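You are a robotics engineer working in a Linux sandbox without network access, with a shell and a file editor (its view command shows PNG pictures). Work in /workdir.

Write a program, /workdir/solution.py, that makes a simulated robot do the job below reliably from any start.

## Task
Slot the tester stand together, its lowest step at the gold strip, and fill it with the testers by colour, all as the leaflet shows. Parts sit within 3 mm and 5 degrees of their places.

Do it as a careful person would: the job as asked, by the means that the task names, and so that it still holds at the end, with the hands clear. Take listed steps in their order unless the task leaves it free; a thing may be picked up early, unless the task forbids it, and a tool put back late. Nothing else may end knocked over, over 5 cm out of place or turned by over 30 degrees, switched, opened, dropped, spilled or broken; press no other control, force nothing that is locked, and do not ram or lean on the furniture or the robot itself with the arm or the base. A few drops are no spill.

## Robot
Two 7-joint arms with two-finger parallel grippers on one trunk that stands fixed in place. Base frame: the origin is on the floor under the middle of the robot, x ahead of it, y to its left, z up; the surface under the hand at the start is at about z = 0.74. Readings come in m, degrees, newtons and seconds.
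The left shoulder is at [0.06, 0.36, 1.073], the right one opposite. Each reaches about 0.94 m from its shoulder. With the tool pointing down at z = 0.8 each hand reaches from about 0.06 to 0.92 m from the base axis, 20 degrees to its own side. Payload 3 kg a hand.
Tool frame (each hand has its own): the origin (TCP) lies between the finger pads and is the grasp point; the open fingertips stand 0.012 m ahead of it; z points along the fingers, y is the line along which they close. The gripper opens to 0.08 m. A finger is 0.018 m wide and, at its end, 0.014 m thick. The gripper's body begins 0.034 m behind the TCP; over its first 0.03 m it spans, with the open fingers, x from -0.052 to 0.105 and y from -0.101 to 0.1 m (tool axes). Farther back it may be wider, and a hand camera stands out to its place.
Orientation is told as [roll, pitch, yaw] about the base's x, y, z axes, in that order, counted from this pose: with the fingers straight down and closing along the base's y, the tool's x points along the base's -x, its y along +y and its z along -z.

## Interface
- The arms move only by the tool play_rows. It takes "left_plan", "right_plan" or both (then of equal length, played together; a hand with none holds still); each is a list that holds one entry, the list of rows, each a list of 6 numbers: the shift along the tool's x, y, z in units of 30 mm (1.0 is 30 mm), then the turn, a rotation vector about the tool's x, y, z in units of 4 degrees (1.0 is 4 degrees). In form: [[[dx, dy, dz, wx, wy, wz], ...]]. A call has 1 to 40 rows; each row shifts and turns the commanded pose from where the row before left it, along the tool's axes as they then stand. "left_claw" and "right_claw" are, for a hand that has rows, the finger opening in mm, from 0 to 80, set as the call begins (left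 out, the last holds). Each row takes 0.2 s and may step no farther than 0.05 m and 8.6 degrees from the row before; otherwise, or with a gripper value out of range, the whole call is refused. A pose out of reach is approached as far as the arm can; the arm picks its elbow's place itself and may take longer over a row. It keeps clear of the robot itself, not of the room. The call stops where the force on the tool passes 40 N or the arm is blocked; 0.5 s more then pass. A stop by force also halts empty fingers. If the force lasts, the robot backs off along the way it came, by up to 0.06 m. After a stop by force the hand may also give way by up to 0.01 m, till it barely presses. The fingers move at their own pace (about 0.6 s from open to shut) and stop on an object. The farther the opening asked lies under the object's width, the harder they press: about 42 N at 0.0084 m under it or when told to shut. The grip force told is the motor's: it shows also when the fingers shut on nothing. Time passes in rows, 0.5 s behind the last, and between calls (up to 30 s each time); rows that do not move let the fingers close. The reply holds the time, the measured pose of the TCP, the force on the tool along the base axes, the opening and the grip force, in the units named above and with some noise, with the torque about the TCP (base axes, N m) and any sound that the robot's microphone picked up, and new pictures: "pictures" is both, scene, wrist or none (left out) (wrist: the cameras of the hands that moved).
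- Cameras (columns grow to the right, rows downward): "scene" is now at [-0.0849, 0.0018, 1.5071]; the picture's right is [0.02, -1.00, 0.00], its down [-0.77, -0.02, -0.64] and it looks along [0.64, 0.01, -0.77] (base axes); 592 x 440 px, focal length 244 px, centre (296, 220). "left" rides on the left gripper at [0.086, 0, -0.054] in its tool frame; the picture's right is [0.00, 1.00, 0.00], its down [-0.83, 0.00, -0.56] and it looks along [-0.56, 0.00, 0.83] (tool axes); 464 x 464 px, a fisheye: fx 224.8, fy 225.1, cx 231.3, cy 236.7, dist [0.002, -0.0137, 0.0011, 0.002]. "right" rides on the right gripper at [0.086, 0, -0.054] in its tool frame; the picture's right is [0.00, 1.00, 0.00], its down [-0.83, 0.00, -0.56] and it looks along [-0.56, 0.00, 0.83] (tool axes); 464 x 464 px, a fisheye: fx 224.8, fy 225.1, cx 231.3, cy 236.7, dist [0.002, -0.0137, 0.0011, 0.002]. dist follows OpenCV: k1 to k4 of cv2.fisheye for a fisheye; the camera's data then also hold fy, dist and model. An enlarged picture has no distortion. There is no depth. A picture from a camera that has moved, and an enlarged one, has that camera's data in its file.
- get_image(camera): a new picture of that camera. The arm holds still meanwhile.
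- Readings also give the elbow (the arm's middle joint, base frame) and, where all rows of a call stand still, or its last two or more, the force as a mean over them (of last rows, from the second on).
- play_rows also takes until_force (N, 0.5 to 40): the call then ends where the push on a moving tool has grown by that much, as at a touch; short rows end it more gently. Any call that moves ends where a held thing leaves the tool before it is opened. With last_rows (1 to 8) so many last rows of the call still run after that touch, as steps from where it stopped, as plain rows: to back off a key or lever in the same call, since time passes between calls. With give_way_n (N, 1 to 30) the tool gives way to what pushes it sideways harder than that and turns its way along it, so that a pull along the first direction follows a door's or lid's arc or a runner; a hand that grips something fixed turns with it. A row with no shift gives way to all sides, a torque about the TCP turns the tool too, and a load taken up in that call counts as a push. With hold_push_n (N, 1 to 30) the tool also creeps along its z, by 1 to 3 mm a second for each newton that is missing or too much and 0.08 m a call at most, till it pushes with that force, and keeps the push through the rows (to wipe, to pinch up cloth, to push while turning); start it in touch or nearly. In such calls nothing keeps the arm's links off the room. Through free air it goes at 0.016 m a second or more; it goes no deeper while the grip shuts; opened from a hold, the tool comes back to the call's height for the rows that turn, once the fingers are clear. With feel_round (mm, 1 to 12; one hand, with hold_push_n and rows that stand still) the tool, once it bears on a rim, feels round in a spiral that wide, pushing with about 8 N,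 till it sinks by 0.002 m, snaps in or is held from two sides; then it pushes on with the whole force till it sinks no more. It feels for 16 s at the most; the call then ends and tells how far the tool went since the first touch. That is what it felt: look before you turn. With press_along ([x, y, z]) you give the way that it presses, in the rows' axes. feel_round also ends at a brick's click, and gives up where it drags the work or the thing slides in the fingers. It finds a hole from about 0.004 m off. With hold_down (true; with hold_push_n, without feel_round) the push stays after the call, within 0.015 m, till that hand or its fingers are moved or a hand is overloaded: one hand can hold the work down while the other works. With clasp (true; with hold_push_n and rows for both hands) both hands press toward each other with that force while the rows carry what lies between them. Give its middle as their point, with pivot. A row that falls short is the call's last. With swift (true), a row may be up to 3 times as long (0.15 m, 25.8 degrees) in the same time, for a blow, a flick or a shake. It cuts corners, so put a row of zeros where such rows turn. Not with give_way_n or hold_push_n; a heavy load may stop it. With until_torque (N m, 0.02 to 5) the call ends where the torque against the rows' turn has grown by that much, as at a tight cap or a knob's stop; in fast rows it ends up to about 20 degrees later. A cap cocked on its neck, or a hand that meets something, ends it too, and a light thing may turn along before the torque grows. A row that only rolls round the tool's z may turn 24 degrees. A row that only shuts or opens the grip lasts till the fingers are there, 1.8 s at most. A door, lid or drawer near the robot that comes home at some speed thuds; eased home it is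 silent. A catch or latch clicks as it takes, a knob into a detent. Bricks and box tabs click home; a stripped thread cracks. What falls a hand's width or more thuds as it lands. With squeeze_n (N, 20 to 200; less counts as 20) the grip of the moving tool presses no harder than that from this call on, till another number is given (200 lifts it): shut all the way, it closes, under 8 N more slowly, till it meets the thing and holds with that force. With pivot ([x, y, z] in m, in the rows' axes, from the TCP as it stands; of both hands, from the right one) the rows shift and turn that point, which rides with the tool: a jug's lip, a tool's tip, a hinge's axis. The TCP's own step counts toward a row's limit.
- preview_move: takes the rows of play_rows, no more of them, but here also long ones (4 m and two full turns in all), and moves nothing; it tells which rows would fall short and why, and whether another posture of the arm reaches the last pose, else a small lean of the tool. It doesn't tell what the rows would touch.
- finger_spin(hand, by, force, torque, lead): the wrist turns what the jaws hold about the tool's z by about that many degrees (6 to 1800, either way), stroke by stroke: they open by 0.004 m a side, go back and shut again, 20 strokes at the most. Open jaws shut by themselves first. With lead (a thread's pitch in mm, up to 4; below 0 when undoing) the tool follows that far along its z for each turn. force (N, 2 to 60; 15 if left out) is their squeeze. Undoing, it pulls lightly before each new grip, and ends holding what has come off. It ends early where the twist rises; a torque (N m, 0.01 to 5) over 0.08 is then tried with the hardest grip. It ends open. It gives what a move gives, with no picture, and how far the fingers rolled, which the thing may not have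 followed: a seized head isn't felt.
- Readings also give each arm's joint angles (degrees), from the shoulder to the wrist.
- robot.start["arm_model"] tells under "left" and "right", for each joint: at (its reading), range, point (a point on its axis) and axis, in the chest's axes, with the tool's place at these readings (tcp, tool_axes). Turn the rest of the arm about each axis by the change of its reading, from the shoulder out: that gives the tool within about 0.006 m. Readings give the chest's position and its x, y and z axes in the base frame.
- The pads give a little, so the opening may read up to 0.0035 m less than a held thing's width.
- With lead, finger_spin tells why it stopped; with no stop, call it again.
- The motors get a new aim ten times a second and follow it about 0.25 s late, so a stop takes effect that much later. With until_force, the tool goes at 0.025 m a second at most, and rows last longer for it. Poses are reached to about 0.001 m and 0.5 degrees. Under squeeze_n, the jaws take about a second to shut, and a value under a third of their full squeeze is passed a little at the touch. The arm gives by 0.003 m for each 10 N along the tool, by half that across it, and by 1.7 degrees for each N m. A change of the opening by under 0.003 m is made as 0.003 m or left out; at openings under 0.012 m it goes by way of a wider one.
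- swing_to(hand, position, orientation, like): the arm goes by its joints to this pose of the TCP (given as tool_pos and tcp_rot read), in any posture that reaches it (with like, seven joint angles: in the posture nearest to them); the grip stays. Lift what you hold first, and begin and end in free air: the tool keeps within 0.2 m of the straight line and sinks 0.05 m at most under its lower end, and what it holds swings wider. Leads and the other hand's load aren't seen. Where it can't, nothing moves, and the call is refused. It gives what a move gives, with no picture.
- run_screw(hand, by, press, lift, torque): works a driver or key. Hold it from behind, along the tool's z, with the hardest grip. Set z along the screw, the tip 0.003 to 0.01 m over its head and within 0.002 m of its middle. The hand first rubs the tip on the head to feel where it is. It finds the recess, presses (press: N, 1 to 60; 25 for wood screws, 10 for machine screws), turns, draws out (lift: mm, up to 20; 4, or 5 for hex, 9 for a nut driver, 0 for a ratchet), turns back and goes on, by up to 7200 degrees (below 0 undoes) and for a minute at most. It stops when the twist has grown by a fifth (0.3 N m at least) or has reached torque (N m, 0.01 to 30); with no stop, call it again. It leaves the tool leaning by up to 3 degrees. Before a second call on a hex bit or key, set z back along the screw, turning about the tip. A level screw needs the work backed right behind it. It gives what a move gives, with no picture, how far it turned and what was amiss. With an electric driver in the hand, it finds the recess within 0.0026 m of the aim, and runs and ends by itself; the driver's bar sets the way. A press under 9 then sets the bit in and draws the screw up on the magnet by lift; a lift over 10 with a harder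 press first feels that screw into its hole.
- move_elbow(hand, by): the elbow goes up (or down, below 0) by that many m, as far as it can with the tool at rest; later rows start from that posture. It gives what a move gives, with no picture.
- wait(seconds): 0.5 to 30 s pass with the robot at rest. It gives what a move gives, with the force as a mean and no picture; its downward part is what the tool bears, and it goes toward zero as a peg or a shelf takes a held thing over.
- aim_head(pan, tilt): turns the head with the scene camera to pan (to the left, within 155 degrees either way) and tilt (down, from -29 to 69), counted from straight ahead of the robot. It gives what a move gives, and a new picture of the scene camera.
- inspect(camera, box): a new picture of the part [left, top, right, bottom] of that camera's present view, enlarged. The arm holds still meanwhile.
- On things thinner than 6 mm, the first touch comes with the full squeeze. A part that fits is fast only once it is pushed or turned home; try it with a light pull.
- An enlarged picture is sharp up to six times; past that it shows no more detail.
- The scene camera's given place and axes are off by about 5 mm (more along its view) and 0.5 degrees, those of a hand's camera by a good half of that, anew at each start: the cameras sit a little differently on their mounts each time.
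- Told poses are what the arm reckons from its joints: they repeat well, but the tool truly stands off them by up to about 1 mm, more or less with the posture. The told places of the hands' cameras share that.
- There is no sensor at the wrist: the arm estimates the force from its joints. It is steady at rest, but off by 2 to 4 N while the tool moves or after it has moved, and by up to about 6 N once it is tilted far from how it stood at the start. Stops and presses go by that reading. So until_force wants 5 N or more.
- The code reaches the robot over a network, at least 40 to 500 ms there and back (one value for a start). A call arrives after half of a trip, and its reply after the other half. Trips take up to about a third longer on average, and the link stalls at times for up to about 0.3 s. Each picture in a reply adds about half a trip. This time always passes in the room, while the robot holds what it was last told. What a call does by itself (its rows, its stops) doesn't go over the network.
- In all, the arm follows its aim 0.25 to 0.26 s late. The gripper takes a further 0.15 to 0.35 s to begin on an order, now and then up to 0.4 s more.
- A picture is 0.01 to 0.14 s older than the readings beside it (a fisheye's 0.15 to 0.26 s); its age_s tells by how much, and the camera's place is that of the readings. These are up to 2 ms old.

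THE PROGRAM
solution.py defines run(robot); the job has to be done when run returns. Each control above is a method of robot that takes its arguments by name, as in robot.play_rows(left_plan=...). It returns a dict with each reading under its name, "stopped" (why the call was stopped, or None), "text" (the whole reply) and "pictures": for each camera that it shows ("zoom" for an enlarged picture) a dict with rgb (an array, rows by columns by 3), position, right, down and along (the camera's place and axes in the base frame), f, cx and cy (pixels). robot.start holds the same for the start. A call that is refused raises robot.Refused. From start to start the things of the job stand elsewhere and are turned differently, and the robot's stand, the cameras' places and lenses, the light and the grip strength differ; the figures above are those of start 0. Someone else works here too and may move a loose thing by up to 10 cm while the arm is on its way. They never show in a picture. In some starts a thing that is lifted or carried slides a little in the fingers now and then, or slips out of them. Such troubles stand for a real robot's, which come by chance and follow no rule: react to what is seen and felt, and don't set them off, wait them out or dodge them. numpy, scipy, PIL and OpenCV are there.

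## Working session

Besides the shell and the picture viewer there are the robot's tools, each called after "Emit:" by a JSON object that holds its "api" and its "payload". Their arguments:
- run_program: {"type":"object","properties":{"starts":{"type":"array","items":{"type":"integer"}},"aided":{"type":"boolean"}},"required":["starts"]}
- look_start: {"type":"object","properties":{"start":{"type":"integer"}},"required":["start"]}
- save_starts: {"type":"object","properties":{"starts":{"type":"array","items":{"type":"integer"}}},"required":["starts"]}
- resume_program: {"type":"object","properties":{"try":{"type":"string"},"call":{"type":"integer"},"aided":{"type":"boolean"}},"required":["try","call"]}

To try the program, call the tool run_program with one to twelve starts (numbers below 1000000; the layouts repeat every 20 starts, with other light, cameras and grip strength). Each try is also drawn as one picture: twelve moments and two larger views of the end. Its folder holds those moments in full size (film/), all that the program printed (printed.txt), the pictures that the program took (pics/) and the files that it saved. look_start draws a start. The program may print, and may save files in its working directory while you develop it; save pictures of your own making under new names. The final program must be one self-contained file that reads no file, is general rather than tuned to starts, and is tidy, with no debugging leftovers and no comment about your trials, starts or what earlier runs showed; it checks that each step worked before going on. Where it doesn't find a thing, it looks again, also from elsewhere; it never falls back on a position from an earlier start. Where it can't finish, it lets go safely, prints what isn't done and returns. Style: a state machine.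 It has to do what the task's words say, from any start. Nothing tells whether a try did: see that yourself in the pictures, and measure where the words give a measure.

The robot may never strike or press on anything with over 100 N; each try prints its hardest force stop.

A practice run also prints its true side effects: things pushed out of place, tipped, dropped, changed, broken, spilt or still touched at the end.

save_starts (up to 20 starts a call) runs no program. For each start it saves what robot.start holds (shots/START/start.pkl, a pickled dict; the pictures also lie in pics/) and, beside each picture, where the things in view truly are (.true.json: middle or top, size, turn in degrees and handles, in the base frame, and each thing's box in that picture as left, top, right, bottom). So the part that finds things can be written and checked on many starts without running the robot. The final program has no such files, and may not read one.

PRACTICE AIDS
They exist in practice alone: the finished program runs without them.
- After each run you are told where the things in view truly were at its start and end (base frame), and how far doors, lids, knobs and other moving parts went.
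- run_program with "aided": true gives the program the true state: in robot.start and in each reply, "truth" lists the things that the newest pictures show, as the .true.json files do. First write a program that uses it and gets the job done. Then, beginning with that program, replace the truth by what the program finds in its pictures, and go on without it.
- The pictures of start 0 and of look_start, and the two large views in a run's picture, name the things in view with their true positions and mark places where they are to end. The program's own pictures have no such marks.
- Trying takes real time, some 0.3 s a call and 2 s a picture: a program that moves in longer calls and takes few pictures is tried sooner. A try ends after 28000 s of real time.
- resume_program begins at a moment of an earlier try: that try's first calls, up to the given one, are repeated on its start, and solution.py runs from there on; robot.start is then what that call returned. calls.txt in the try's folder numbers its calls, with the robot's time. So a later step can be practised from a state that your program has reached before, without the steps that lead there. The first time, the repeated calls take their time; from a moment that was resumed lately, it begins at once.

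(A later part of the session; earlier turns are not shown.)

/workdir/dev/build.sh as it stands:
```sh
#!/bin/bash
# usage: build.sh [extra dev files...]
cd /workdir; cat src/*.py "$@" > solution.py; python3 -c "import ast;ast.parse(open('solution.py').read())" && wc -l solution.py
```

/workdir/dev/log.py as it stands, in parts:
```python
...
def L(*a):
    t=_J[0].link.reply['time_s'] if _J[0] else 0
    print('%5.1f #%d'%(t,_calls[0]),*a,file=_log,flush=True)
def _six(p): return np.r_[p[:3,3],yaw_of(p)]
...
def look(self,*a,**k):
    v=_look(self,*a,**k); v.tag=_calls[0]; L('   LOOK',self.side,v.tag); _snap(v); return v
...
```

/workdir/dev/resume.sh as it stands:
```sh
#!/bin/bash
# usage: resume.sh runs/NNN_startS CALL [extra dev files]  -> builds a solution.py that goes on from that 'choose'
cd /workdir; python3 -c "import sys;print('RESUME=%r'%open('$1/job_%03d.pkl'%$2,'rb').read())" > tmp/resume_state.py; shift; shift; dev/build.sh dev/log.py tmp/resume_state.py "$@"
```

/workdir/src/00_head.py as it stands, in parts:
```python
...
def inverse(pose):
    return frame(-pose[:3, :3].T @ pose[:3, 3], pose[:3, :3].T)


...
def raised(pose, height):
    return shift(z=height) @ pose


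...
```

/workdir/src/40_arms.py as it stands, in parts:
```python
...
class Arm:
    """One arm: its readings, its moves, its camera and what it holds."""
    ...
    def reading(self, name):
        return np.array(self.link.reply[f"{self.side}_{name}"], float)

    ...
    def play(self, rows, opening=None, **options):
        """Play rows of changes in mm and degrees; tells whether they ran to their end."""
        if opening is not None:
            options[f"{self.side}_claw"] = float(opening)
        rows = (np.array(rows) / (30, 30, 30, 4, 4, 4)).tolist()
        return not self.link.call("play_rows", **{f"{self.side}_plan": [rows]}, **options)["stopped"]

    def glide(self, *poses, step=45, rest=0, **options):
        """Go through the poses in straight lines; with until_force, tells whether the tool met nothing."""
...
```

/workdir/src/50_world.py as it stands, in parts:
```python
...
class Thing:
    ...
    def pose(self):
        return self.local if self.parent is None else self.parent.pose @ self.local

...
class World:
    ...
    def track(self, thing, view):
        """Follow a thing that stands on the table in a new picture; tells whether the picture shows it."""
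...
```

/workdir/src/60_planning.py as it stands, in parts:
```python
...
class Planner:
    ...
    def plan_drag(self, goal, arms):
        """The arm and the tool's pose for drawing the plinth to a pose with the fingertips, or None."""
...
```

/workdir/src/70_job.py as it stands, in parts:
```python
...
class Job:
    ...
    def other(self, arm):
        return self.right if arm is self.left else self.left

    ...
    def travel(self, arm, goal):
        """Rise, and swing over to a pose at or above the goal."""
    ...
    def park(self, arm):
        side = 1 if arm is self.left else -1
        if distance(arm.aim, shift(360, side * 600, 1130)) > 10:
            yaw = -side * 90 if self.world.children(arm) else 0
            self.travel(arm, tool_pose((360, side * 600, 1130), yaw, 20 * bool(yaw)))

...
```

```bash
cd /workdir; grep -n -A14 "STATE draw_plinth" runs/013_start61/log.txt | head -40 | cut -c1-230; echo; grep -n -A18 "STATE draw_plinth" runs/012_start61/log.txt | head -40 | cut -c1-230; grep -n -i -B1 -A12 "hold_push" dev/exp1.py | head -60
```

```text
86: 86.8 #33 STATE draw_plinth
87- 90.1 #34     swing r 0  [ 588.1 -336.6 1010.7] [-12.5  -8.5  -4.6] F [0.1 0.7 0. ] gap 47.3  
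88- 92.7 #35     swing r 0  [ 359.7 -599.7 1130.4] [-0.3 -0.1 -0.1] F [ 2.1  0.8 -1. ] gap 47.3  
89- 96.0 #36     swing l 0  [721.3 112.1 888. ] [  0.1   0.  -91.8] F [ 0.  -0.5  0.2] gap 80.0  
90- 97.6 #37     play_ l 3 {'left_claw': 80.0} [721.5 112.7 888.4] [  0.1  -0.1 -91.7] F [-0.6 -0.8 -0.2] gap 80.0  
91- 97.6 #37    LOOK left 37
92- 97.6 #37       fit group1 pr 5.0 d [ 0.3  0.5  0.   0.  -0.  -0.3] q 0.99 538
93- 99.9 #38     play_ l 4  [721.7 112.3 793. ] [ -0.1   0.  -92.2] F [ 0.3 -0.8  0.4] gap 80.0  
94-102.0 #39     play_ l 1 {'until_force': 8} [721.8 112.3 778.2] [  0.    0.  -92.2] F [-0.9 -0.5  1. ] gap 80.0 STOP the force on the tool changed by as much as was asked 
95-103.5 #40     play_ l 3 {'hold_push_n': 22} [721.9 112.3 778.1] [  0.    0.  -92.2] F [-11.2   3.7  22.5] gap 80.0  
96-105.2 #41     play_ l 8 {'hold_push_n': 22} [714.7 111.2 778.1] [ -0.1   0.  -92.2] F [ 0.  -1.4  1.2] gap 80.0 STOP the force on the tool passed its limit at 40 N (the readings are from after the stop) stops so far: 1, the har
97-105.2 #41 STATE recover
98-105.2 #41 STATE choose
99:105.2 #41 STATE draw_plinth
100-107.0 #42     play_ l 1  [714.6 111.6 802. ] [  0.    0.  -92.2] F [-0.8 -1.4 -0.3] gap 80.0  stops so far: 1, the hardest at 40 N
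101-108.4 #43     swing l 0  [722.  112.  888.4] [  0.   -0.1 -92.2] F [-0.8 -1.3 -0.5] gap 80.0  stops so far: 1, the hardest at 40 N
102-110.0 #44     play_ l 3 {'left_claw': 80.0} [722.5 112.2 888.1] [  0.    0.  -92.2] F [-0.9 -1.2 -0.4] gap 80.0  stops so far: 1, the hardest at 40 N
103-110.0 #44    LOOK left 44
104-110.0 #44       fit group1 pr 5.0 d [-0.3 -0.   0.   0.  -0.  -0. ] q 0.99 538
105-112.2 #45     play_ l 4  [722.5 112.4 793.9] [  0.    0.  -92.2] F [-1.  -2.2 -0.4] gap 80.0  stops so far: 1, the hardest at 40 N
106-114.3 #46     play_ l 1 {'until_force': 8} [722.6 112.4 778.2] [  0.    0.  -92.2] F [-0.5 -1.6  0.6] gap 80.0 STOP the force on the tool changed by as much as was asked stops so far: 1, the hardest at 40 N
107-115.9 #47     play_ l 3 {'hold_push_n': 22} [722.7 112.4 778.1] [  0.    0.  -92.2] F [-8.3  2.3 22. ] gap 80.0  stops so far: 1, the hardest at 40 N
108-117.5 #48     play_ l 8 {'hold_push_n': 22} [718.9 111.7 778. ] [ -0.1   0.  -92.2] F [-0.7 -1.5  0.8] gap 80.0 STOP the force on the tool passed its limit at 40 N (the readings are from after the stop) stops so far: 2, the ha
109-117.5 #48 STATE recover
110-117.5 #48 STATE choose
111:117.5 #48 STATE draw_plinth
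112-119.2 #49     play_ l 1  [718.4 112.1 802.9] [  0.    0.  -92.2] F [-0.2 -1.5 -0.7] gap 80.0  stops so far: 2, the hardest at 40 N
113-120.8 #50     swing l 0  [722.4 112.3 887.6] [  0.   -0.1 -92.2] F [-0.6 -1.5 -0.9] gap 80.0  stops so far: 2, the hardest at 40 N
114-122.3 #51     play_ l 3 {'left_claw': 80.0} [722.4 112.4 888.1] [  0.    0.  -92.2] F [-0.4 -1.5 -0.8] gap 80.0  stops so far: 2, the hardest at 40 N
115-122.3 #51    LOOK left 51
116-122.3 #51       fit group1 pr 5.0 d [-0.  0.  0.  0. -0.  0.] q 0.99 538
117-124.5 #52     play_ l 4  [722.7 112.2 793.6] [  0.    0.  -92.2] F [-1.7 -0.6 -1. ] gap 80.0  stops so far: 2, the hardest at 40 N
118-126.5 #53     play_ l 1 {'until_force': 8} [723.  112.2 778.2] [  0.    0.  -92.2] F [-0.9 -0.3 -0.4] gap 80.0 STOP the force on the tool changed by as much as was asked stops so far: 2, the hardest at 40 N
119-128.1 #54     play_ l 3 {'hold_push_n': 22} [723.2 112.2 778.1] [  0.    0.  -92.2] F [-10.    4.2  23. ] gap 79.8  stops so far: 2, the hardest at 40 N
120-129.8 #55     play_ l 8 {'hold_push_n': 22} [717.1 111.  778.4] [ -0.1   0.  -92.2] F [-0.4 -0.7 -0.5] gap 80.0 STOP the force on the tool passed its limit at 40 N (the readings are from after the stop) stops so far: 3, the ha
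121-129.8 #55 STATE recover
122-129.8 #55 STATE choose
123:129.8 #55 STATE draw_plinth
124-131.8 #56     play_ l 1  [716.9 111.8 802.5] [  0.    0.  -92.2] F [-0.2 -1.2 -1.3] gap 80.0  stops so far: 3, the hardest at 40 N
125-133.2 #57     swing l 0  [722.  112.8 888. ] [  0.    0.  -92.2] F [-0.9 -1.  -2.3] gap 80.0  stops so far: 3, the hardest at 40 N

87: 92.7 #36 STATE draw_plinth
88- 96.2 #37     swing r 0  [ 587.7 -336.  1010.6] [-12.5  -8.5  -4.1] F [ 0.7  1.  -0.7] gap 47.3  
89- 98.9 #38     swing r 0  [ 359.8 -600.1 1130.1] [-0.1 -0.3  0. ] F [ 0.7 -0.2  0.3] gap 47.3  
90-102.2 #39     swing l 0  [721.8 111.9 888.2] [  0.1   0.1 -92.1] F [ 0.7 -0.3 -0.6] gap 80.0  
91-103.7 #40     play_ l 3 {'left_claw': 80.0} [721.9 112.5 888.3] [  0.1   0.1 -92. ] F [ 0.7 -0.8 -0.4] gap 80.0  
92-103.7 #40    LOOK left 40
93-103.7 #40       fit group1 pr 5.0 d [ 0.4  0.5  0.   0.   0.  -0.1] q 0.99 536
94-105.9 #41     play_ l 4  [721.7 112.4 793.9] [  0.2   0.1 -92. ] F [-1.  -0.6  0.1] gap 80.0  
95-107.9 #42     play_ l 1 {'until_force': 8} [721.7 112.2 778. ] [  0.    0.1 -92. ] F [-1.2 -0.1  2. ] gap 80.0 STOP the force on the tool changed by as much as was asked 
96-109.5 #43     play_ l 3 {'hold_push_n': 28} [725.1 111.7 778.2] [  0.    0.  -92.1] F [-9.6  4.2 26.6] gap 80.0  
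97-112.3 #44     play_ l 8 {'hold_push_n': 28} [675.1  95.6 778.4] [ -0.2   0.  -92. ] F [-1.1 -2.4  0.2] gap 80.0 STOP the force on the tool passed its limit at 40 N (the readings are from after the stop) stops so far: 1, the har
98-112.3 #44 STATE recover
99-112.3 #44 STATE choose
100:112.3 #44 STATE draw_plinth
101-114.2 #45     play_ l 1  [675.7  95.3 802.7] [ -0.1   0.  -92. ] F [-0.6 -0.2 -1.1] gap 80.0  stops so far: 1, the hardest at 40 N
102-115.7 #46     swing l 0  [722.6 112.6 887.8] [ -0.2  -0.1 -92. ] F [-0.7 -1.9 -0.6] gap 80.0  stops so far: 1, the hardest at 40 N
103-117.3 #47     play_ l 3 {'left_claw': 80.0} [722.4 112.3 887.4] [ -0.1   0.  -92. ] F [-0.8 -1.9 -0.7] gap 80.0  stops so far: 1, the hardest at 40 N
104-117.3 #47    LOOK left 47
105-117.3 #47       fit group1 pr 5.0 d [-0.9 -0.6 -0.  -0.   0.  -0.9] q 0.16 536
106-117.3 #47       fit PLINTH pr 5 d [ 0.8  2.5  0.  -0.   0.  -2.7] q 0.99 516
107-117.3 #47       fit PLINTH pr 5 d [ 0.9  1.1 -0.  -0.   0.   2.3] q 0.54 519
108-117.3 #47       fit PLINTH pr 5 d [ 4.8  0.   0.  -0.  -0.  -2.6] q 0.53 536
109-117.3 #47    find plinth True [670.7  93.4 766.  -92.7] near
110-117.3 #47 STATE choose
111-117.3 #47 STATE take left cheek left turn 0 grip [0] seating True
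112-120.7 #48     play_ l 2  [721.9 112.2 933.7] [ -0.1   0.  -92. ] F [-0.3 -1.4 -1.3] gap 80.0  stops so far: 1, the hardest at 40 N
113-125.0 #49     swing l 0  [ 728.6 -124.5  933.3] [  0.  -20.   16.1] F [-1.4  0.2 -0.9] gap 80.0  stops so far: 1, the hardest at 40 N
114-126.8 #50     play_ l 4 {'left_claw': 26.0} [ 728.8 -124.4  884.6] [  0.2 -19.8  16. ] F [-0.9 -0.4  0.1] gap 26.0  stops so far: 1, the hardest at 40 N
115-126.8 #50    LOOK left 50
116-126.8 #50       fit group19 pr 5.0 d [-0.2  0.7 -0.  -0.   0.  -0.1] q 0.84 681
117-128.6 #51     play_ l 2  [ 728.9 -123.1  872.9] [  0.1 -19.9  16. ] F [-0.9 -0.7 -0.6] gap 26.0  stops so far: 1, the hardest at 40 N
118-131.0 #52     play_ l 1 {'until_force': 10} [ 728.6 -123.2  836.4] [  0.2 -19.9  16. ] F [-1.8 -0.5  0.5] gap 26.0  stops so far: 1, the hardest at 40 N
```

```bash
cd /workdir; cat > dev/exp2.py <<'E'

def dev_setup(J):
    def drag_test():
        world=J.world
        arm,touch=J.planner.plan_drag(J.workplace,J.arms)
        on=inverse(world.plinth.pose)@touch
        J.park(J.other(arm)); J.travel(arm,raised(touch,110))
        for push,step,way in ((10,2,(-20,-5)),(14,2,(-20,-5)),(18,2,(-20,-5)),(22,2,(-20,-5)),(18,4,(20,5)),(14,4,(0,20)),(18,4,(0,-20))):
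            world.track(world.plinth,arm.look(raised(world.plinth.pose@on,100),opening=80)); p0=world.plinth.pose
            touch=world.plinth.pose@on
            arm.glide(raised(touch,10),step=25); arm.glide(raised(touch,-5),until_force=8)
            n=int(np.hypot(*way)/step)
            rows=[np.zeros(6)]*4+[np.r_[arm.aim[:3,:3].T@[way[0]/n,way[1]/n,0],0,0,0]]*n
            arm.play(rows,hold_push_n=push); arm.aim=arm.pose
            arm.glide(raised(arm.aim,20),step=10)
            world.track(world.plinth,arm.look(raised(arm.aim,80)))
            L('DRAG',push,step,way,_six(world.plinth.pose)-_six(p0))
    J.survey=drag_test
E
dev/resume.sh runs/013_start61 33 dev/exp2.py
```

```text
1735 solution.py
```

Emit:
{"api": "resume_program", "payload": {"try": "013_start61", "call": 33}}

```text
start 61: the program ran to its end; ended at 184 s after 45 calls; force stops 6, the hardest at 40 N; side effects: none; picture: runs/014_start61/film.png
truly, at the start (base frame, m): stand plinth middle [0.722, 0.112, 0.753], turned -92.0 degrees; stepped cheek middle [0.706, -0.13, 0.82], turned 16.0 degrees; stepped cheek middle [0.719, -0.178, 0.82], turned 16.0 degrees; cross brace middle [0.733, -0.226, 0.766], turned 16.0 degrees; header sign middle [0.747, -0.274, 0.801], turned 16.0 degrees; tester pot middle [0.528, 0.037, 0.76], turned -57.0 degrees; tester pot middle [0.433, 0.261, 0.76], turned 125.0 degrees; tester pot middle [0.461, -0.334, 0.76], turned -69.0 degrees; pot shelf middle [0.695, 0.416, 0.746], turned 1.0 degrees; tester dropper middle [0.779, 0.581, 0.784], turned -26.0 degrees; tester dropper middle [0.5, -0.138, 0.784], turned -74.0 degrees; tester dropper middle [0.473, -0.027, 0.784], turned -34.0 degrees; tester dropper middle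 [0.423, 0.359, 0.784], turned 79.0 degrees; bottle shelf middle [0.691, 0.311, 0.746], turned 2.0 degrees; tester spray middle [0.615, 0.581, 0.784], turned 174.0 degrees; tester spray middle [0.441, -0.208, 0.784], turned -9.0 degrees
truly, at the end (base frame, m): stand plinth middle [0.721, 0.112, 0.753], turned -92.0 degrees; stepped cheek middle [0.706, -0.13, 0.82], turned 16.0 degrees; stepped cheek middle [0.719, -0.178, 0.82], turned 16.0 degrees; cross brace middle [0.733, -0.226, 0.766], turned 16.0 degrees; header sign middle [0.747, -0.274, 0.801], turned 16.0 degrees; tester pot middle [0.445, 0.1, 0.76], turned -147.0 degrees; tester pot middle [0.433, 0.261, 0.76], turned 125.0 degrees; tester pot middle [0.461, -0.334, 0.76], turned -69.0 degrees; pot shelf middle [0.695, 0.416, 0.746], turned 1.0 degrees; tester dropper middle [0.779, 0.581, 0.784], turned -26.0 degrees; tester dropper middle [0.5, -0.138, 0.784], turned -74.0 degrees; tester dropper middle [0.473, -0.027, 0.784], turned -34.0 degrees; tester dropper middle [0.423, 0.359, 0.784], turned 79.0 degrees; bottle shelf middle [0.691, 0.311, 0.746], turned 2.0 degrees; tester spray middle [0.615, 0.581, 0.784], turned 174.0 degrees; tester spray middle [0.441, -0.208, 0.784], turned -9.0 degrees
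```

```bash
cd /workdir; grep -E "hold_push|DRAG|until" runs/014_start61/log.txt | cut -c1-200
```

```text
103.3 #39     play_ l 1 {'until_force': 8} [722.5 111.7 778.1] [  0.    0.1 -91.8] F [-0.3 -1.   0.9] gap 80.0 STOP the force on the tool changed by as much as was asked 
107.2 #40     play_ l 14 {'hold_push_n': 10} [706.5 109.2 778. ] [  0.1   0.1 -91.9] F [ 7.2  4.8 11.4] gap 79.2  
110.5 #42 DRAG 10 2 (-20, -5) [0.5 0.5 0.  0. ]
116.6 #45     play_ l 1 {'until_force': 8} [722.3 111.7 778. ] [  0.    0.1 -92.3] F [-0.2 -1.6  0.8] gap 80.0 STOP the force on the tool changed by as much as was asked 
119.8 #46     play_ l 14 {'hold_push_n': 14} [716.  110.9 777.9] [  0.    0.  -92.3] F [ 0.3 -2.1 -0.7] gap 80.0 STOP the force on the tool passed its limit at 40 N (the readings are from after the st
123.3 #48 DRAG 14 2 (-20, -5) [ 0.  -0.6  0.  -0. ]
129.3 #51     play_ l 1 {'until_force': 8} [721.8 112.8 778.1] [  0.    0.  -92.3] F [-0.5 -1.6  0.1] gap 80.0 STOP the force on the tool changed by as much as was asked stops so far: 1, the hardest a
132.6 #52     play_ l 14 {'hold_push_n': 18} [717.2 111.9 778.1] [ -0.1   0.  -92.3] F [-0.6 -1.8  1.6] gap 80.0 STOP the force on the tool passed its limit at 40 N (the readings are from after the st
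136.0 #54 DRAG 18 2 (-20, -5) [ 0.4 -0.1  0.   0. ]
142.1 #57     play_ l 1 {'until_force': 8} [721.5 112.  778.1] [  0.    0.  -92.3] F [-0.5 -2.4  0.5] gap 80.0 STOP the force on the tool changed by as much as was asked stops so far: 2, the hardest a
145.2 #58     play_ l 14 {'hold_push_n': 22} [721.1 111.6 778.4] [  0.    0.  -92.3] F [-0.5 -2.   0.3] gap 79.8 STOP the force on the tool passed its limit at 40 N (the readings are from after the st
148.5 #60 DRAG 22 2 (-20, -5) [-0.2 -0.4  0.  -0. ]
154.4 #63     play_ l 1 {'until_force': 8} [722.5 112.6 778.1] [  0.    0.  -92.3] F [-0.3 -0.7  1.4] gap 80.0 STOP the force on the tool changed by as much as was asked stops so far: 3, the hardest a
156.6 #64     play_ l 9 {'hold_push_n': 18} [725.9 112.6 778.2] [  0.    0.  -92.3] F [-2.1 -0.7  3.6] gap 80.0 STOP the force on the tool passed its limit at 40 N (the readings are from after the sto
160.0 #66 DRAG 18 4 (20, 5) [ 0.1  0.   0.  -0. ]
165.9 #69     play_ l 1 {'until_force': 8} [721.2 112.  778.2] [  0.    0.  -92.3] F [-0.1 -0.6  0.7] gap 80.0 STOP the force on the tool changed by as much as was asked stops so far: 4, the hardest a
168.6 #70     play_ l 9 {'hold_push_n': 14} [723.  116.9 778.3] [ -0.2  -0.2 -92.2] F [-0.5 -0.5  0.3] gap 79.8 STOP the force on the tool passed its limit at 40 N (the readings are from after the sto
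171.8 #72 DRAG 14 4 (0, 20) [ 0.5 -0.1  0.   0. ]
177.7 #75     play_ l 1 {'until_force': 8} [721.6 111.7 778.2] [  0.2  -0.2 -92.2] F [-0.7 -1.5  0.9] gap 80.0 STOP the force on the tool changed by as much as was asked stops so far: 5, the hardest a
180.1 #76     play_ l 9 {'hold_push_n': 18} [722.4 110.6 778. ] [  0.    0.  -92.3] F [-0.8 -1.4  0.3] gap 80.0 STOP the force on the tool passed its limit at 40 N (the readings are from after the sto
183.5 #78 DRAG 18 4 (0, -20) [ 0.1  0.2 -0.   0.1]
```

```bash
cd /workdir; ls runs | head -20 | tr '\n' ' '; grep -l -i "push\|drag" runs/00*/printed.txt runs/00*/log.txt 2>/dev/null; for f in runs/00[1-7]*/printed.txt; do echo $f; grep -n -i "push\|drag\|press" $f | head -20 | cut -c1-220; done; cat dev/exp1.py | head -40
```

```text
002_start1 003_start0 004_start0 005_start0 006_start0 007_start0 008_start20 008_start21 008_start22 008_start23 008_start24 008_start25 008_start26 008_start27 008_start28 008_start29 009_start0 010_start40 010_start43 010_start46 runs/003_start0/printed.txt
runs/004_start0/printed.txt
runs/005_start0/printed.txt
runs/006_start0/printed.txt
runs/007_start0/printed.txt

import pickle
def run(robot):
    link=Link(robot); arms={s:Arm(link,s) for s in('left','right')}; S={'start_truth':robot.start.get('truth')}
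    log=open('log.txt','w')
    def P(*a): print(*a,file=log,flush=True)
    def park(a):
        p=tool_pose((360,600 if a.side=='left' else -600,1150))
        go(a,p)
    def go(a,p):
        q,room=a.chain.solve([p]); t=link.reply['time_s']; q0=a.joints; p0=a.pose
        try: a.swing(p,q[0])
        except robot.Refused as e: P('refused',e); return
        P(a.side,'swing dt %.2f'%(link.reply['time_s']-t),'dist %.0f'%np.linalg.norm(p0[:3,3]-p[:3,3]),'dq %.0f'%abs(q0-a.joints).max(),'err',change_of(inverse(p)@a.pose).round(2),'q-like',(a.joints-q[0]).round(1),'room %.0f'%room[0],link.reply['stopped'])
    for a in arms.values(): park(a)
    link.call('aim_head',pan=0,tilt=50); S['scene']=link.reply['pictures']['scene']
    S['tiles']=[link.close_up(grid([230,1000],ys,[740,800])) for ys in((-40,330),(-330,40))]
    S['tiles']=S['tiles'][:0]+[link.close_up(np.array([(200,y0,740),(200,y1,740),(950,y0,900),(950,y1,900)])) for y0,y1 in((-20,580),(-580,20))]
    t=S['start_truth']; t=t['things'] if isinstance(t,dict) else t
    c=np.array(t[0]['centre'])*1000
    for a in arms.values():
        sg=1 if a.side=='right' else -1
        d=c[:2]-a.chain.shoulder[:2]; r=np.linalg.norm(d); b=np.degrees(np.arctan2(d[1],d[0]))
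        spot=a.chain.shoulder[:2]+d/r*min(r,690)
        S[a.side]=[]
        for yaw,lean,z in((-75,20,960),(0,35,1000),(75,20,960),(150,5,960)):
            p=tool_pose((*spot,z),b+sg*yaw,lean)
            go(a,p); t0=link.reply['time_s']
            v=a.look(); P('  look dt %.2f'%(link.reply['time_s']-t0),change_of(inverse(p)@a.pose).round(2))
            S[a.side].append((link.reply['pictures'][a.side],a.pose,a.gap))
        park(a)
    pickle.dump(S,open('survey.pkl','wb'))
```

```bash
cd /workdir; for d in runs/00[1-7]_*; do echo "== $d: $(ls $d | tr '\n' ' ' | cut -c1-150)"; done; grep -n -i -h "hold_push\|drag" runs/00[1-7]*/*.txt | head -20 | cut -c1-250; grep -n "" runs/00[2-4]*/printed.txt | head -50 | cut -c1-200; sed -n 36,46p runs/014_start61/calls.txt; grep "#46" runs/014_start61/log.txt
```

```text
== runs/002_start1: pics 
== runs/003_start0: calls.txt film film.png pics printed.txt solution.py 
== runs/004_start0: calls.txt film film.png pics printed.txt solution.py 
== runs/005_start0: calls.txt film film.png pics printed.txt solution.py 
== runs/006_start0: calls.txt film film.png pics printed.txt solution.py tiles.pkl 
== runs/007_start0: calls.txt film film.png pics printed.txt solution.py 
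runs/003_start0/printed.txt:1:1.83 times; it has an f, cx and cy of its own
runs/003_start0/printed.txt:2:{'position': array([ 0.4708, -0.238 ,  1.0833]), 'right': array([-5.0e-04,  1.0e+00, -1.4e-03]), 'down': array([0.8278, 0.0011, 0.5611]), 'along': array([ 0.5611, -0.0009
runs/004_start0/printed.txt:1:right -> [ 0.5 -0.3  1.1] at [ 0.4998 -0.2995  1.0989] [0.1, -0.1, 0.0] F [0.6, 1.0, -1.0] gap 0.0799 0.0 q [6.4, -19.3, 1.3, 135.1, 0.6, 64.1, 7.4] 
runs/004_start0/printed.txt:2:left -> [0.6138 0.33   1.0222] at [0.6138 0.3307 1.0226] [0.0, -20.9, 0.1] F [-0.1, -0.1, 1.6] gap 0.0799 0.0 q [3.4, -3.0, -0.3, 137.1, -2.7, 25.1, 5.5] 
runs/004_start0/printed.txt:3:left -> [0.4 0.4 1.1] at [0.3999 0.4001 1.0998] [0.2, -0.2, -0.2] F [0.0, 0.9, 0.2] gap 0.0799 0.1 q [-0.8, -39.1, -5.1, 150.4, -3.6, 68.4, -3.6] 
runs/004_start0/printed.txt:4:left -> [0.6039 0.26   0.907 ] at [0.6032 0.2591 0.9069] [-0.2, 34.5, -0.1] F [-0.8, 0.6, 2.3] gap 0.0799 0.0 q [6.6, 32.8, 2.5, 94.6, 3.9, 86.8, 7.6] 
runs/004_start0/printed.txt:5:zoom shelves 346.9 230.1 231.1
runs/004_start0/printed.txt:6:Traceback (most recent call last):
runs/004_start0/printed.txt:7:  File "<frozen runpy>", line 203, in _run_module_as_main
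runs/004_start0/printed.txt:8:  File "<frozen runpy>", line 88, in _run_code
runs/004_start0/printed.txt:10:    got = runpy.run_path("solution.py")["run"](Robot())
runs/004_start0/printed.txt:11:  File "solution.py", line 58, in run
runs/004_start0/printed.txt:12:    b.go('left',[0.4,0.5,1.1],R0)
runs/004_start0/printed.txt:13:    ~~~~^^^^^^^^^^^^^^^^^^^^^^^^^
runs/004_start0/printed.txt:14:  File "solution.py", line 23, in go
runs/004_start0/printed.txt:15:    rows=s.rows(h,p1,R1,step,ang)
runs/004_start0/printed.txt:16:  File "solution.py", line 13, in rows
runs/004_start0/printed.txt:17:    p,R=s.pose(h)
runs/004_start0/printed.txt:18:        ~~~~~~^^^
runs/004_start0/printed.txt:19:  File "solution.py", line 11, in pose
runs/004_start0/printed.txt:20:    return np.array(s.last[h+'_tool_pos']), Rot.from_euler('xyz',s.last[h+'_tcp_rot'],degrees=True).as_matrix()@R0
runs/004_start0/printed.txt:21:                    ~~~~~~^^^^^^^^^^^^^^^
runs/004_start0/printed.txt:22:KeyError: 'left_tool_pos'
36 97.0 s swing_to
37 99.4 s play_rows
38 101.5 s play_rows
39 103.3 s play_rows
40 107.2 s play_rows
41 108.7 s play_rows
42 110.5 s play_rows
43 112.5 s play_rows
44 114.7 s play_rows
45 116.6 s play_rows
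46 119.8 s play_rows
119.8 #46     play_ l 14 {'hold_push_n': 14} [716.  110.9 777.9] [  0.    0.  -92.3] F [ 0.3 -2.1 -0.7] gap 80.0 STOP the force on the tool passed its limit at 40 N (the readings are from after the stop) stops so far: 1, the hardest at 40 N
```

```bash
cd /workdir; for d in runs/00[5-7]_*; do grep -n "hold_push" $d/solution.py | cut -c1-260; done; grep -n -B3 -A8 "hold_push" runs/007_start0/solution.py | tail -30 | cut -c1-220; tail -25 runs/007_start0/printed.txt | cut -c1-200
```

```text
66:    raw([[0,0.2,0,0,0,0]]*6,hold_push_n=20); print(b.last['text'][-700:])
67:    raw([[0,0.2,0,0,0,0]]*6,hold_push_n=30); print(b.last['text'][-700:])
63-    b.go('right',[0.6,-0.025,0.95],Rz(90)@R0,claw=0)
64-    b.go('right',[0.6,-0.025,0.80],Rz(90)@R0)
65-    b.go('right',[0.6,-0.025,0.77],Rz(90)@R0,until_force=8)
66:    raw([[0,0.2,0,0,0,0]]*6,hold_push_n=20); print(b.last['text'][-700:])
67:    raw([[0,0.2,0,0,0,0]]*6,hold_push_n=30); print(b.last['text'][-700:])
68-    p,R=b.pose(h)
69-    b.go('right',p+[0,0,0.1],None)
right_joint angles: [15.2, 39.3, 17.8, 111.7, -21.8, 31.4, -42.3]
right_elbow: [0.3051, -0.267, 1.268]
right joints allow a turn about the tool's z of: [210.0, -190.0]
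chest position: [-0.0001, 0.0001, 1.073]
chest axes: [[1.0, 0.0, 0.0001], [0.0, 1.0, -0.0001], [-0.0001, 0.0001, 1.0]]
head pan, tilt: [1.3, 50.2]
0.5, -0.2]
left_wrist_torque: [-0.07, -0.28, 0.11]
left_finger_gap: 0.0799
left_finger_force: 0.1
left_joint angles: [3.9, 1.0, -0.1, 115.2, 0.0, 63.9, 3.7]
left_elbow: [0.1481, 0.354, 1.3879]
right_tool_pos: [0.5348, -0.0214, 0.7781]
right_tcp_rot: [-0.8, -0.4, 90.2]
right_contact_force: [9.9, 1.9, 31.9]
right_wrist_torque: [-0.06, 0.32, 0.17]
right_finger_gap: 0.0
right_finger_force: 32.2
right_joint angles: [16.3, 35.9, 17.8, 118.3, -22.5, 28.1, -39.3]
right_elbow: [0.2919, -0.2661, 1.283]
right joints allow a turn about the tool's z of: [210.0, -190.0]
chest position: [-0.0005, -0.0, 1.073]
chest axes: [[1.0, 0.0, 0.0005], [0.0, 1.0, 0.0], [-0.0005, 0.0, 1.0]]
head pan, tilt: [1.3, 50.2]
right -> [ 0.5348 -0.0214  0.8781] at [ 0.5291 -0.0244  0.8604] [0.1, 0.0, 90.2] F [-0.4, 0.4, -0.9] gap 0.0 32.5 q [11.9, 25.0, 23.6, 121.2, -16.3, 36.9, -43.5] 
```

```bash
cd /workdir; cat > dev/exp2.py <<'E'

def dev_setup(J):
    def drag_test():
        world=J.world
        arm,touch=J.planner.plan_drag(J.workplace,J.arms)
        on=inverse(world.plinth.pose)@touch
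        J.park(J.other(arm)); J.travel(arm,raised(touch,110))
        def row(*v): return np.r_[arm.aim[:3,:3].T@v,0,0,0]
        for opening,N in ((0,20),(0,26)):
            world.track(world.plinth,arm.look(raised(world.plinth.pose@on,100),opening=opening)); p0=world.plinth.pose
            touch=world.plinth.pose@on
            arm.glide(raised(touch,10),step=25); arm.glide(raised(touch,-5),until_force=8)
            for k in range(10):
                if not arm.play([row(0,0,-1.2)]) or arm.reading('contact_force')[2]>N: break
            for k in range(12):
                dz=np.clip((arm.reading('contact_force')[2]-N)*0.1,-.5,.5)
                if not arm.play([row(-1.2,0,dz/2)]*2): break
            arm.aim=arm.pose
            arm.glide(raised(arm.aim,20),step=10)
            world.track(world.plinth,arm.look(raised(arm.aim,80)))
            L('DRAG',opening,N,_six(world.plinth.pose)-_six(p0))
    J.survey=drag_test
E
dev/resume.sh runs/013_start61 33 dev/exp2.py
```

```text
1739 solution.py
```

Emit:
{"api": "resume_program", "payload": {"try": "013_start61", "call": 33}}

```text
start 61: the program ran to its end; ended at 172 s after 55 calls; force stops 0; side effects: none; picture: runs/015_start61/film.png
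truly, at the start (base frame, m): stand plinth middle [0.722, 0.112, 0.753], turned -92.0 degrees; stepped cheek middle [0.706, -0.13, 0.82], turned 16.0 degrees; stepped cheek middle [0.719, -0.178, 0.82], turned 16.0 degrees; cross brace middle [0.733, -0.226, 0.766], turned 16.0 degrees; header sign middle [0.747, -0.274, 0.801], turned 16.0 degrees; tester pot middle [0.528, 0.037, 0.76], turned -57.0 degrees; tester pot middle [0.433, 0.261, 0.76], turned 125.0 degrees; tester pot middle [0.461, -0.334, 0.76], turned -69.0 degrees; pot shelf middle [0.695, 0.416, 0.746], turned 1.0 degrees; tester dropper middle [0.779, 0.581, 0.784], turned -26.0 degrees; tester dropper middle [0.5, -0.138, 0.784], turned -74.0 degrees; tester dropper middle [0.473, -0.027, 0.784], turned -34.0 degrees; tester dropper middle [0.423, 0.359, 0.784], turned 79.0 degrees; bottle shelf middle [0.691, 0.311, 0.746], turned 2.0 degrees; tester spray middle [0.615, 0.581, 0.784], turned 174.0 degrees; tester spray middle [0.441, -0.208, 0.784], turned -9.0 degrees
truly, at the end (base frame, m): stand plinth middle [0.708, 0.111, 0.753], turned -92.0 degrees; stepped cheek middle [0.706, -0.13, 0.82], turned 16.0 degrees; stepped cheek middle [0.719, -0.178, 0.82], turned 16.0 degrees; cross brace middle [0.733, -0.226, 0.766], turned 16.0 degrees; header sign middle [0.747, -0.274, 0.801], turned 16.0 degrees; tester pot middle [0.445, 0.1, 0.76], turned -147.0 degrees; tester pot middle [0.433, 0.261, 0.76], turned 125.0 degrees; tester pot middle [0.461, -0.334, 0.76], turned -69.0 degrees; pot shelf middle [0.695, 0.416, 0.746], turned 1.0 degrees; tester dropper middle [0.779, 0.581, 0.784], turned -26.0 degrees; tester dropper middle [0.5, -0.138, 0.784], turned -74.0 degrees;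 tester dropper middle [0.473, -0.027, 0.784], turned -34.0 degrees; tester dropper middle [0.423, 0.359, 0.784], turned 79.0 degrees; bottle shelf middle [0.691, 0.311, 0.746], turned 2.0 degrees; tester spray middle [0.615, 0.581, 0.784], turned 174.0 degrees; tester spray middle [0.441, -0.208, 0.784], turned -9.0 degrees
```

```bash
cd /workdir; grep -E "play_|DRAG|until" runs/015_start61/log.txt | cut -c1-150
```

```text
 99.9 #37     play_ l 3 {'left_claw': 0.0} [721.4 112.3 878.3] [ -0.1   0.2 -91.8] F [-0.7  0.6  0.5] gap 0.0  
102.1 #38     play_ l 4  [722.  111.2 788.5] [ -0.1   0.2 -91.8] F [ 0.4 -0.9 -0.2] gap 0.0  
103.9 #39     play_ l 1 {'until_force': 8} [721.6 111.4 778.1] [ -0.1   0.2 -91.8] F [ 0.7 -1.3  0.8] gap 0.0 STOP the force on the tool changed by as
105.1 #40     play_ l 1  [721.5 111.4 778.1] [ -0.1   0.2 -91.8] F [-0.3 -1.   2.7] gap 0.0  
106.3 #41     play_ l 1  [721.5 111.4 778.1] [ -0.1   0.1 -91.8] F [-1.2 -0.6  5. ] gap 0.0  
107.5 #42     play_ l 1  [721.6 111.4 778.1] [ -0.1   0.1 -91.8] F [-3.   0.2  8.6] gap 0.0  
108.7 #43     play_ l 1  [721.6 111.5 778.1] [  0.    0.1 -91.8] F [-4.   0.7 10.5] gap 0.0  
109.8 #44     play_ l 1  [721.6 111.5 778.1] [  0.    0.  -91.8] F [-4.9  0.9 12.5] gap 0.0  
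111.0 #45     play_ l 1  [721.6 111.5 778. ] [  0.    0.  -91.8] F [-6.   1.4 14.4] gap 0.0  
112.2 #46     play_ l 1  [721.6 111.5 778. ] [  0.    0.  -91.8] F [-6.9  1.7 16.3] gap 0.0  
113.5 #47     play_ l 1  [721.6 111.5 778. ] [  0.    0.  -91.8] F [-8.8  2.6 20.2] gap 0.0  
114.8 #48     play_ l 2  [721.5 111.5 778. ] [  0.2   0.  -91.8] F [-2.6  1.3 18.2] gap 0.0  
116.2 #49     play_ l 2  [721.5 111.5 778.1] [  0.4   0.  -91.8] F [ 3.9  0.1 16. ] gap 0.0  
117.6 #50     play_ l 2  [721.3 111.5 778.1] [  0.8  -0.1 -91.8] F [12.7 -1.5 13.5] gap 0.0  
119.0 #51     play_ l 2  [720.  111.7 778.3] [  0.8  -0.1 -91.8] F [14.2 -1.3 13.6] gap 0.0  
120.4 #52     play_ l 2  [718.2 111.6 778.3] [  1.   -0.1 -91.7] F [14.9 -1.1 14.7] gap 0.0  
121.8 #53     play_ l 2  [715.6 111.8 778.2] [  0.9  -0.1 -91.8] F [16.1 -1.3 14.7] gap 0.0  
123.1 #54     play_ l 2  [714.3 111.8 778.2] [  1.   -0.1 -91.8] F [17.6 -1.8 15.9] gap 0.0  
124.5 #55     play_ l 2  [712.  112.1 778.1] [  1.   -0.1 -91.8] F [17.  -1.5 15.4] gap 0.0  
126.0 #56     play_ l 2  [710.4 112.1 778.2] [  1.2  -0.2 -91.8] F [18.4 -1.6 16.2] gap 0.0  
127.3 #57     play_ l 2  [707.7 112.3 778.3] [  1.1  -0.1 -91.8] F [18.2 -1.6 16. ] gap 0.0  
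128.7 #58     play_ l 2  [705.8 112.3 778.1] [  1.2  -0.1 -91.8] F [19.5 -1.9 16.6] gap 0.0  
130.1 #59     play_ l 2  [703.8 112.4 778.3] [  1.2  -0.2 -91.7] F [20.1 -2.3 17.5] gap 0.0  
131.6 #60     play_ l 3  [693.3 112.9 782.7] [ -0.1   0.1 -91.8] F [-0.8 -1.9 -2.4] gap 0.0  
133.5 #61     play_ l 4  [693.1 112.8 863.8] [  0.    0.1 -91.8] F [-1.1 -1.  -2.3] gap 0.0  
133.5 #61 DRAG 0 20 [-0.8  0.8  0.  -0. ]
135.5 #62     play_ l 3 {'left_claw': 0.0} [720.9 112.4 878.9] [  0.    0.1 -92.3] F [-1.6 -1.  -1.2] gap 0.0  
137.6 #63     play_ l 4  [722.4 111.6 788.8] [  0.    0.1 -92.3] F [-0.4 -0.7  0.4] gap 0.0  
139.5 #64     play_ l 1 {'until_force': 8} [721.9 111.7 778. ] [  0.    0.  -92.3] F [-1.2  0.   1.2] gap 0.0 STOP the force on the tool changed by as
140.7 #65     play_ l 1  [721.9 111.7 778. ] [  0.    0.  -92.3] F [-1.6  0.2  3.2] gap 0.0  
141.8 #66     play_ l 1  [721.9 111.7 778. ] [  0.    0.  -92.3] F [-3.6  1.   7.2] gap 0.0  
143.1 #67     play_ l 1  [721.9 111.7 778. ] [  0.    0.  -92.3] F [-4.1  1.3  8.6] gap 0.0  
144.2 #68     play_ l 1  [721.9 111.7 778. ] [  0.    0.  -92.3] F [-5.2  1.7 10.8] gap 0.0  
145.4 #69     play_ l 1  [721.9 111.7 778. ] [  0.    0.  -92.3] F [-6.1  2.1 12.5] gap 0.0  
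146.6 #70     play_ l 1  [721.9 111.7 778. ] [  0.    0.  -92.3] F [-7.2  2.5 14.5] gap 0.0  
147.7 #71     play_ l 1  [721.9 111.7 778. ] [  0.    0.  -92.3] F [-9.2  3.4 18.8] gap 0.0  
148.9 #72     play_ l 1  [721.9 111.7 777.9] [  0.    0.  -92.3] F [-9.8  3.5 20. ] gap 0.0  
150.1 #73     play_ l 1  [722.  111.7 777.9] [  0.    0.  -92.3] F [-11.   4.  22.] gap 0.0  
151.3 #74     play_ l 1  [722.  111.7 777.9] [  0.1   0.  -92.3] F [-11.8   4.4  23.8] gap 0.0  
152.7 #75     play_ l 2  [721.9 111.7 778. ] [  0.2   0.  -92.3] F [-5.5  3.2 22. ] gap 0.0  
154.2 #76     play_ l 2  [721.8 111.7 778. ] [  0.5   0.  -92.3] F [ 2.9  1.7 21. ] gap 0.0  
155.5 #77     play_ l 2  [721.8 111.7 778. ] [  0.7  -0.1 -92.3] F [ 8.9  0.7 19.2] gap 0.0  
156.9 #78     play_ l 2  [721.4 111.8 778.2] [  1.1  -0.2 -92.3] F [16.2 -0.4 17.8] gap 0.0  
158.3 #79     play_ l 2  [719.4 111.9 778.2] [  1.1  -0.1 -92.3] F [16.4 -0.2 17.3] gap 0.0  
159.7 #80     play_ l 2  [717.7 112.1 778.1] [  1.2  -0.2 -92.3] F [18.4 -0.2 18.1] gap 0.0  
161.2 #81     play_ l 2  [715.1 112.  778.2] [  1.2  -0.1 -92.3] F [18.7  0.  18.6] gap 0.0  
162.5 #82     play_ l 2  [713.1 112.2 778.2] [  1.2  -0.2 -92.3] F [18.5 -0.6 17.8] gap 0.0  
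163.9 #83     play_ l 2  [710.6 112.5 778.2] [  1.3  -0.2 -92.3] F [18.3  0.  20. ] gap 0.0  
165.3 #84     play_ l 2  [709.  112.3 778.3] [  1.3  -0.2 -92.3] F [20.5 -0.8 19.2] gap 0.0  
166.7 #85     play_ l 2  [707.1 112.3 778.2] [  1.3  -0.2 -92.3] F [19.5 -0.5 20.5] gap 0.0  
168.1 #86     play_ l 2  [704.9 112.4 778.2] [  1.3  -0.2 -92.3] F [20.9 -0.9 20.1] gap 0.0  
169.7 #87     play_ l 3  [693.8 112.5 781.1] [  0.    0.  -92.3] F [ 0.6 -0.5 -1.4] gap 0.0  
171.5 #88     play_ l 4  [693.5 113.1 861.2] [  0.    0.1 -92.3] F [-1.  -1.4  0.2] gap 0.0  
171.5 #88 DRAG 0 26 [-12.9  -1.3   0.   -0.2]
```

```bash
cd /workdir
grep -h -A6 "STATE check" runs/013_start6[023]/log.txt | grep -E "fit " | cut -c1-110 | head -70
```

```text
 81.1 #35       fit group9 pr 5.0 d [-0.1 -0.  -0.  -0.   0.  -0. ] q 0.86 435
 81.1 #35       fit CHEEK pr 2 d [-1.4  0.   1.2  0.   0.8  0.1] q 0.76 203
110.4 #51       fit group17 pr 5.0 d [-0.1 -0.5  0.  -0.   0.  -0.1] q 0.75 463
110.4 #51       fit CHEEK pr 2 d [-1.3 -0.1  1.2 -0.   0.6 -0. ] q 0.77 210
177.4 #85       fit group18 pr 5.0 d [ 0.2  1.9  0.  -0.  -0.   0.1] q 0.74 755
177.4 #85       fit BRACE pr 2 d [-0.5  0.1  1.1 -0.   0.4 -0. ] q 0.91 136
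233.8 #112       fit group19 pr 5.0 d [-0.6 -0.2  0.  -0.  -0.  -0. ] q 0.76 700
233.8 #112       fit POT_SHELF pr 2 d [-0.1 -0.2  0.7 -0.1  0.2  0.1] q 0.94 326
266.6 #128       fit group20 pr 5.0 d [-0.2 -0.2  0.   0.  -0.   0.1] q 0.76 862
266.6 #128       fit BOTTLE_SHELF pr 2 d [ 0.  -0.2  0.8  0.1 -0.1 -0.1] q 0.85 360
297.7 #144       fit group21 pr 5.0 d [-0.1 -0.1  0.   0.   0.  -0.1] q 0.69 1042
297.7 #144       fit BOTTLE_SHELF pr 2 d [-0.1 -0.4  0.7 -0.2  0.   0. ] q 0.88 360
320.8 #154       fit group22 pr 5.0 d [-0.4  0.1 -0.   0.  -0.  -0. ] q 0.76 1425
320.8 #154       fit SIGN pr 2 d [-1.8  0.1 -4.   0.1  1.4 -0. ] q 0.89 175
 77.2 #37       fit group9 pr 5.0 d [ 0.4 -0.9  0.   0.  -0.   0. ] q 0.92 422
 77.2 #37       fit CHEEK pr 2 d [-0.3 -0.1  0.8 -0.1 -0.1 -0.1] q 0.86 201
103.6 #53       fit group17 pr 5.0 d [ 0.2  0.1  0.  -0.   0.  -0. ] q 0.81 443
103.6 #53       fit CHEEK pr 2 d [-0.9 -0.2  1.1 -0.2  0.2 -0.2] q 0.88 194
221.6 #119       fit group18 pr 5.0 d [ 0.   0.6  0.  -0.  -0.  -0.3] q 0.76 811
221.6 #119       fit BRACE pr 2 d [-0.5  0.  -0.1 -0.  -0.3 -0. ] q 0.94 139
249.7 #135       fit group19 pr 5.0 d [-1.5 -0.7  0.  -0.   0.  -0. ] q 0.75 1020
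249.7 #135       fit POT_SHELF pr 2 d [ 0.1 -0.6  0.8  0.2 -0.   0. ] q 0.92 356
279.5 #151       fit group20 pr 5.0 d [ 0.5 -0.   0.  -0.  -0.   0. ] q 0.82 1151
279.5 #151       fit BOTTLE_SHELF pr 2 d [ 0.1 -0.4  1.   0.3 -0.1 -0.1] q 0.89 388
309.3 #167       fit group21 pr 5.0 d [-0.1  0.2  0.  -0.  -0.   0. ] q 0.80 1330
309.3 #167       fit BOTTLE_SHELF pr 2 d [-0.4 -0.3  0.9  0.  -0.1 -0. ] q 0.85 388
353.7 #192       fit group22 pr 5.0 d [ 0.2  0.4 -0.   0.   0.  -0.3] q 0.74 1436
353.7 #192       fit SIGN pr 2 d [ 1.1 -0.8 -1.1 -0.4 -0.3 -0.1] q 0.85 169
489.6 #244       fit group22 pr 5.0 d [ 0.4 -0.1  0.   0.   0.  -0.1] q 0.79 996
489.6 #244       fit SPRAY pr 2 d [-0.2  0.5  2.1 -0.  -1.5 -0. ] q 0.88 104
560.3 #281       fit group22 pr 5.0 d [ 0.3 -0.2  0.   0.  -0.  -0.1] q 0.78 1106
560.3 #281       fit SPRAY pr 2 d [-0.9 -0.2  2.2 -0.3 -1.4 -0. ] q 0.89 104
681.5 #345       fit group22 pr 5.0 d [ 0.2 -0.6  0.   0.  -0.  -0. ] q 0.79 1121
681.5 #345       fit SPRAY pr 2 d [-2.6 -0.5  2.7 -0.3 -0.7 -0. ] q 0.89 104
742.1 #380       fit group22 pr 5.0 d [ 0.1 -0.2  0.   0.   0.   0. ] q 0.77 1087
742.1 #380       fit SPRAY pr 2 d [ 1.9 -0.9 -0.  -1.8  0.  -0. ] q 0.65 101
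 74.0 #37       fit group9 pr 5.0 d [ 0.2 -0.4  0.  -0.  -0.   0.1] q 0.84 432
 74.0 #37       fit CHEEK pr 2 d [-0.1  0.1  0.8 -0.  -0.1  0.1] q 0.76 201
106.3 #53       fit group17 pr 5.0 d [-0.5  0.5  0.  -0.  -0.  -0.1] q 0.77 475
106.3 #53       fit CHEEK pr 2 d [ 0.4 -0.1  0.7 -0.1 -0.5 -0.2] q 0.78 199
156.9 #78       fit group18 pr 5.0 d [ 0.1  1.9  0.  -0.  -0.   0.1] q 0.78 666
156.9 #78       fit BRACE pr 2 d [-0.4 -0.   0.9  0.  -0.2 -0.1] q 0.99 70
181.5 #94       fit group19 pr 5.0 d [-1.3 -1.   0.   0.   0.   0. ] q 0.68 986
181.5 #94       fit POT_SHELF pr 2 d [ 0.2 -1.1  1.  -0.6 -0.  -0. ] q 0.91 356
207.8 #110       fit group20 pr 5.0 d [-0.2 -0.   0.  -0.  -0.   0.1] q 0.77 1147
207.8 #110       fit BOTTLE_SHELF pr 2 d [-0.7 -0.6  1.  -0.4  0.1  0.1] q 0.94 388
253.5 #141       fit group21 pr 5.0 d [-0.1  0.9  0.   0.  -0.  -0.2] q 0.64 1396
253.5 #141       fit BOTTLE_SHELF pr 2 d [-0.1 -0.1  0.7 -0.1  0.1  0.1] q 0.94 388
271.6 #150       fit group22 pr 5.0 d [-0.3  0.3  0.  -0.  -0.   0. ] q 0.79 1466
271.6 #150       fit SIGN pr 2 d [ 0.6 -0.4 -2.8 -0.3  0.  -0.1] q 0.92 177
302.5 #166       fit group22 pr 5.0 d [-0.6 -0.2  0.  -0.   0.  -0.1] q 0.79 1270
302.5 #166       fit SPRAY pr 2 d [-0.9 -0.6  2.3 -0.  -0.8  0. ] q 0.86 104
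328.8 #182       fit group22 pr 5.0 d [-0.1 -0.1  0.  -0.   0.  -0. ] q 0.79 1132
328.8 #182       fit SPRAY pr 2 d [-2.  -0.4  2.6  0.2 -0.6 -0. ] q 0.82 104
357.2 #198       fit group22 pr 5.0 d [ 0.1  0.2  0.  -0.  -0.   0.1] q 0.82 1083
357.2 #198       fit SPRAY pr 2 d [-1.2 -0.9  1.9  0.1 -0.7 -0. ] q 0.81 102
384.5 #214       fit group22 pr 5.0 d [ 0.7 -0.1  0.  -0.  -0.   0. ] q 0.78 1059
384.5 #214       fit SPRAY pr 2 d [ 2.4  1.3 -0.6  0.4  0.4  0. ] q 0.77 100
432.4 #239       fit group22 pr 5.0 d [ 0.2 -0.5  0.  -0.   0.  -0. ] q 0.77 1430
432.4 #239       fit DROPPER pr 2 d [ 5.6 -0.  -4.9 -0.6  0.4  0. ] q 0.63 82
```

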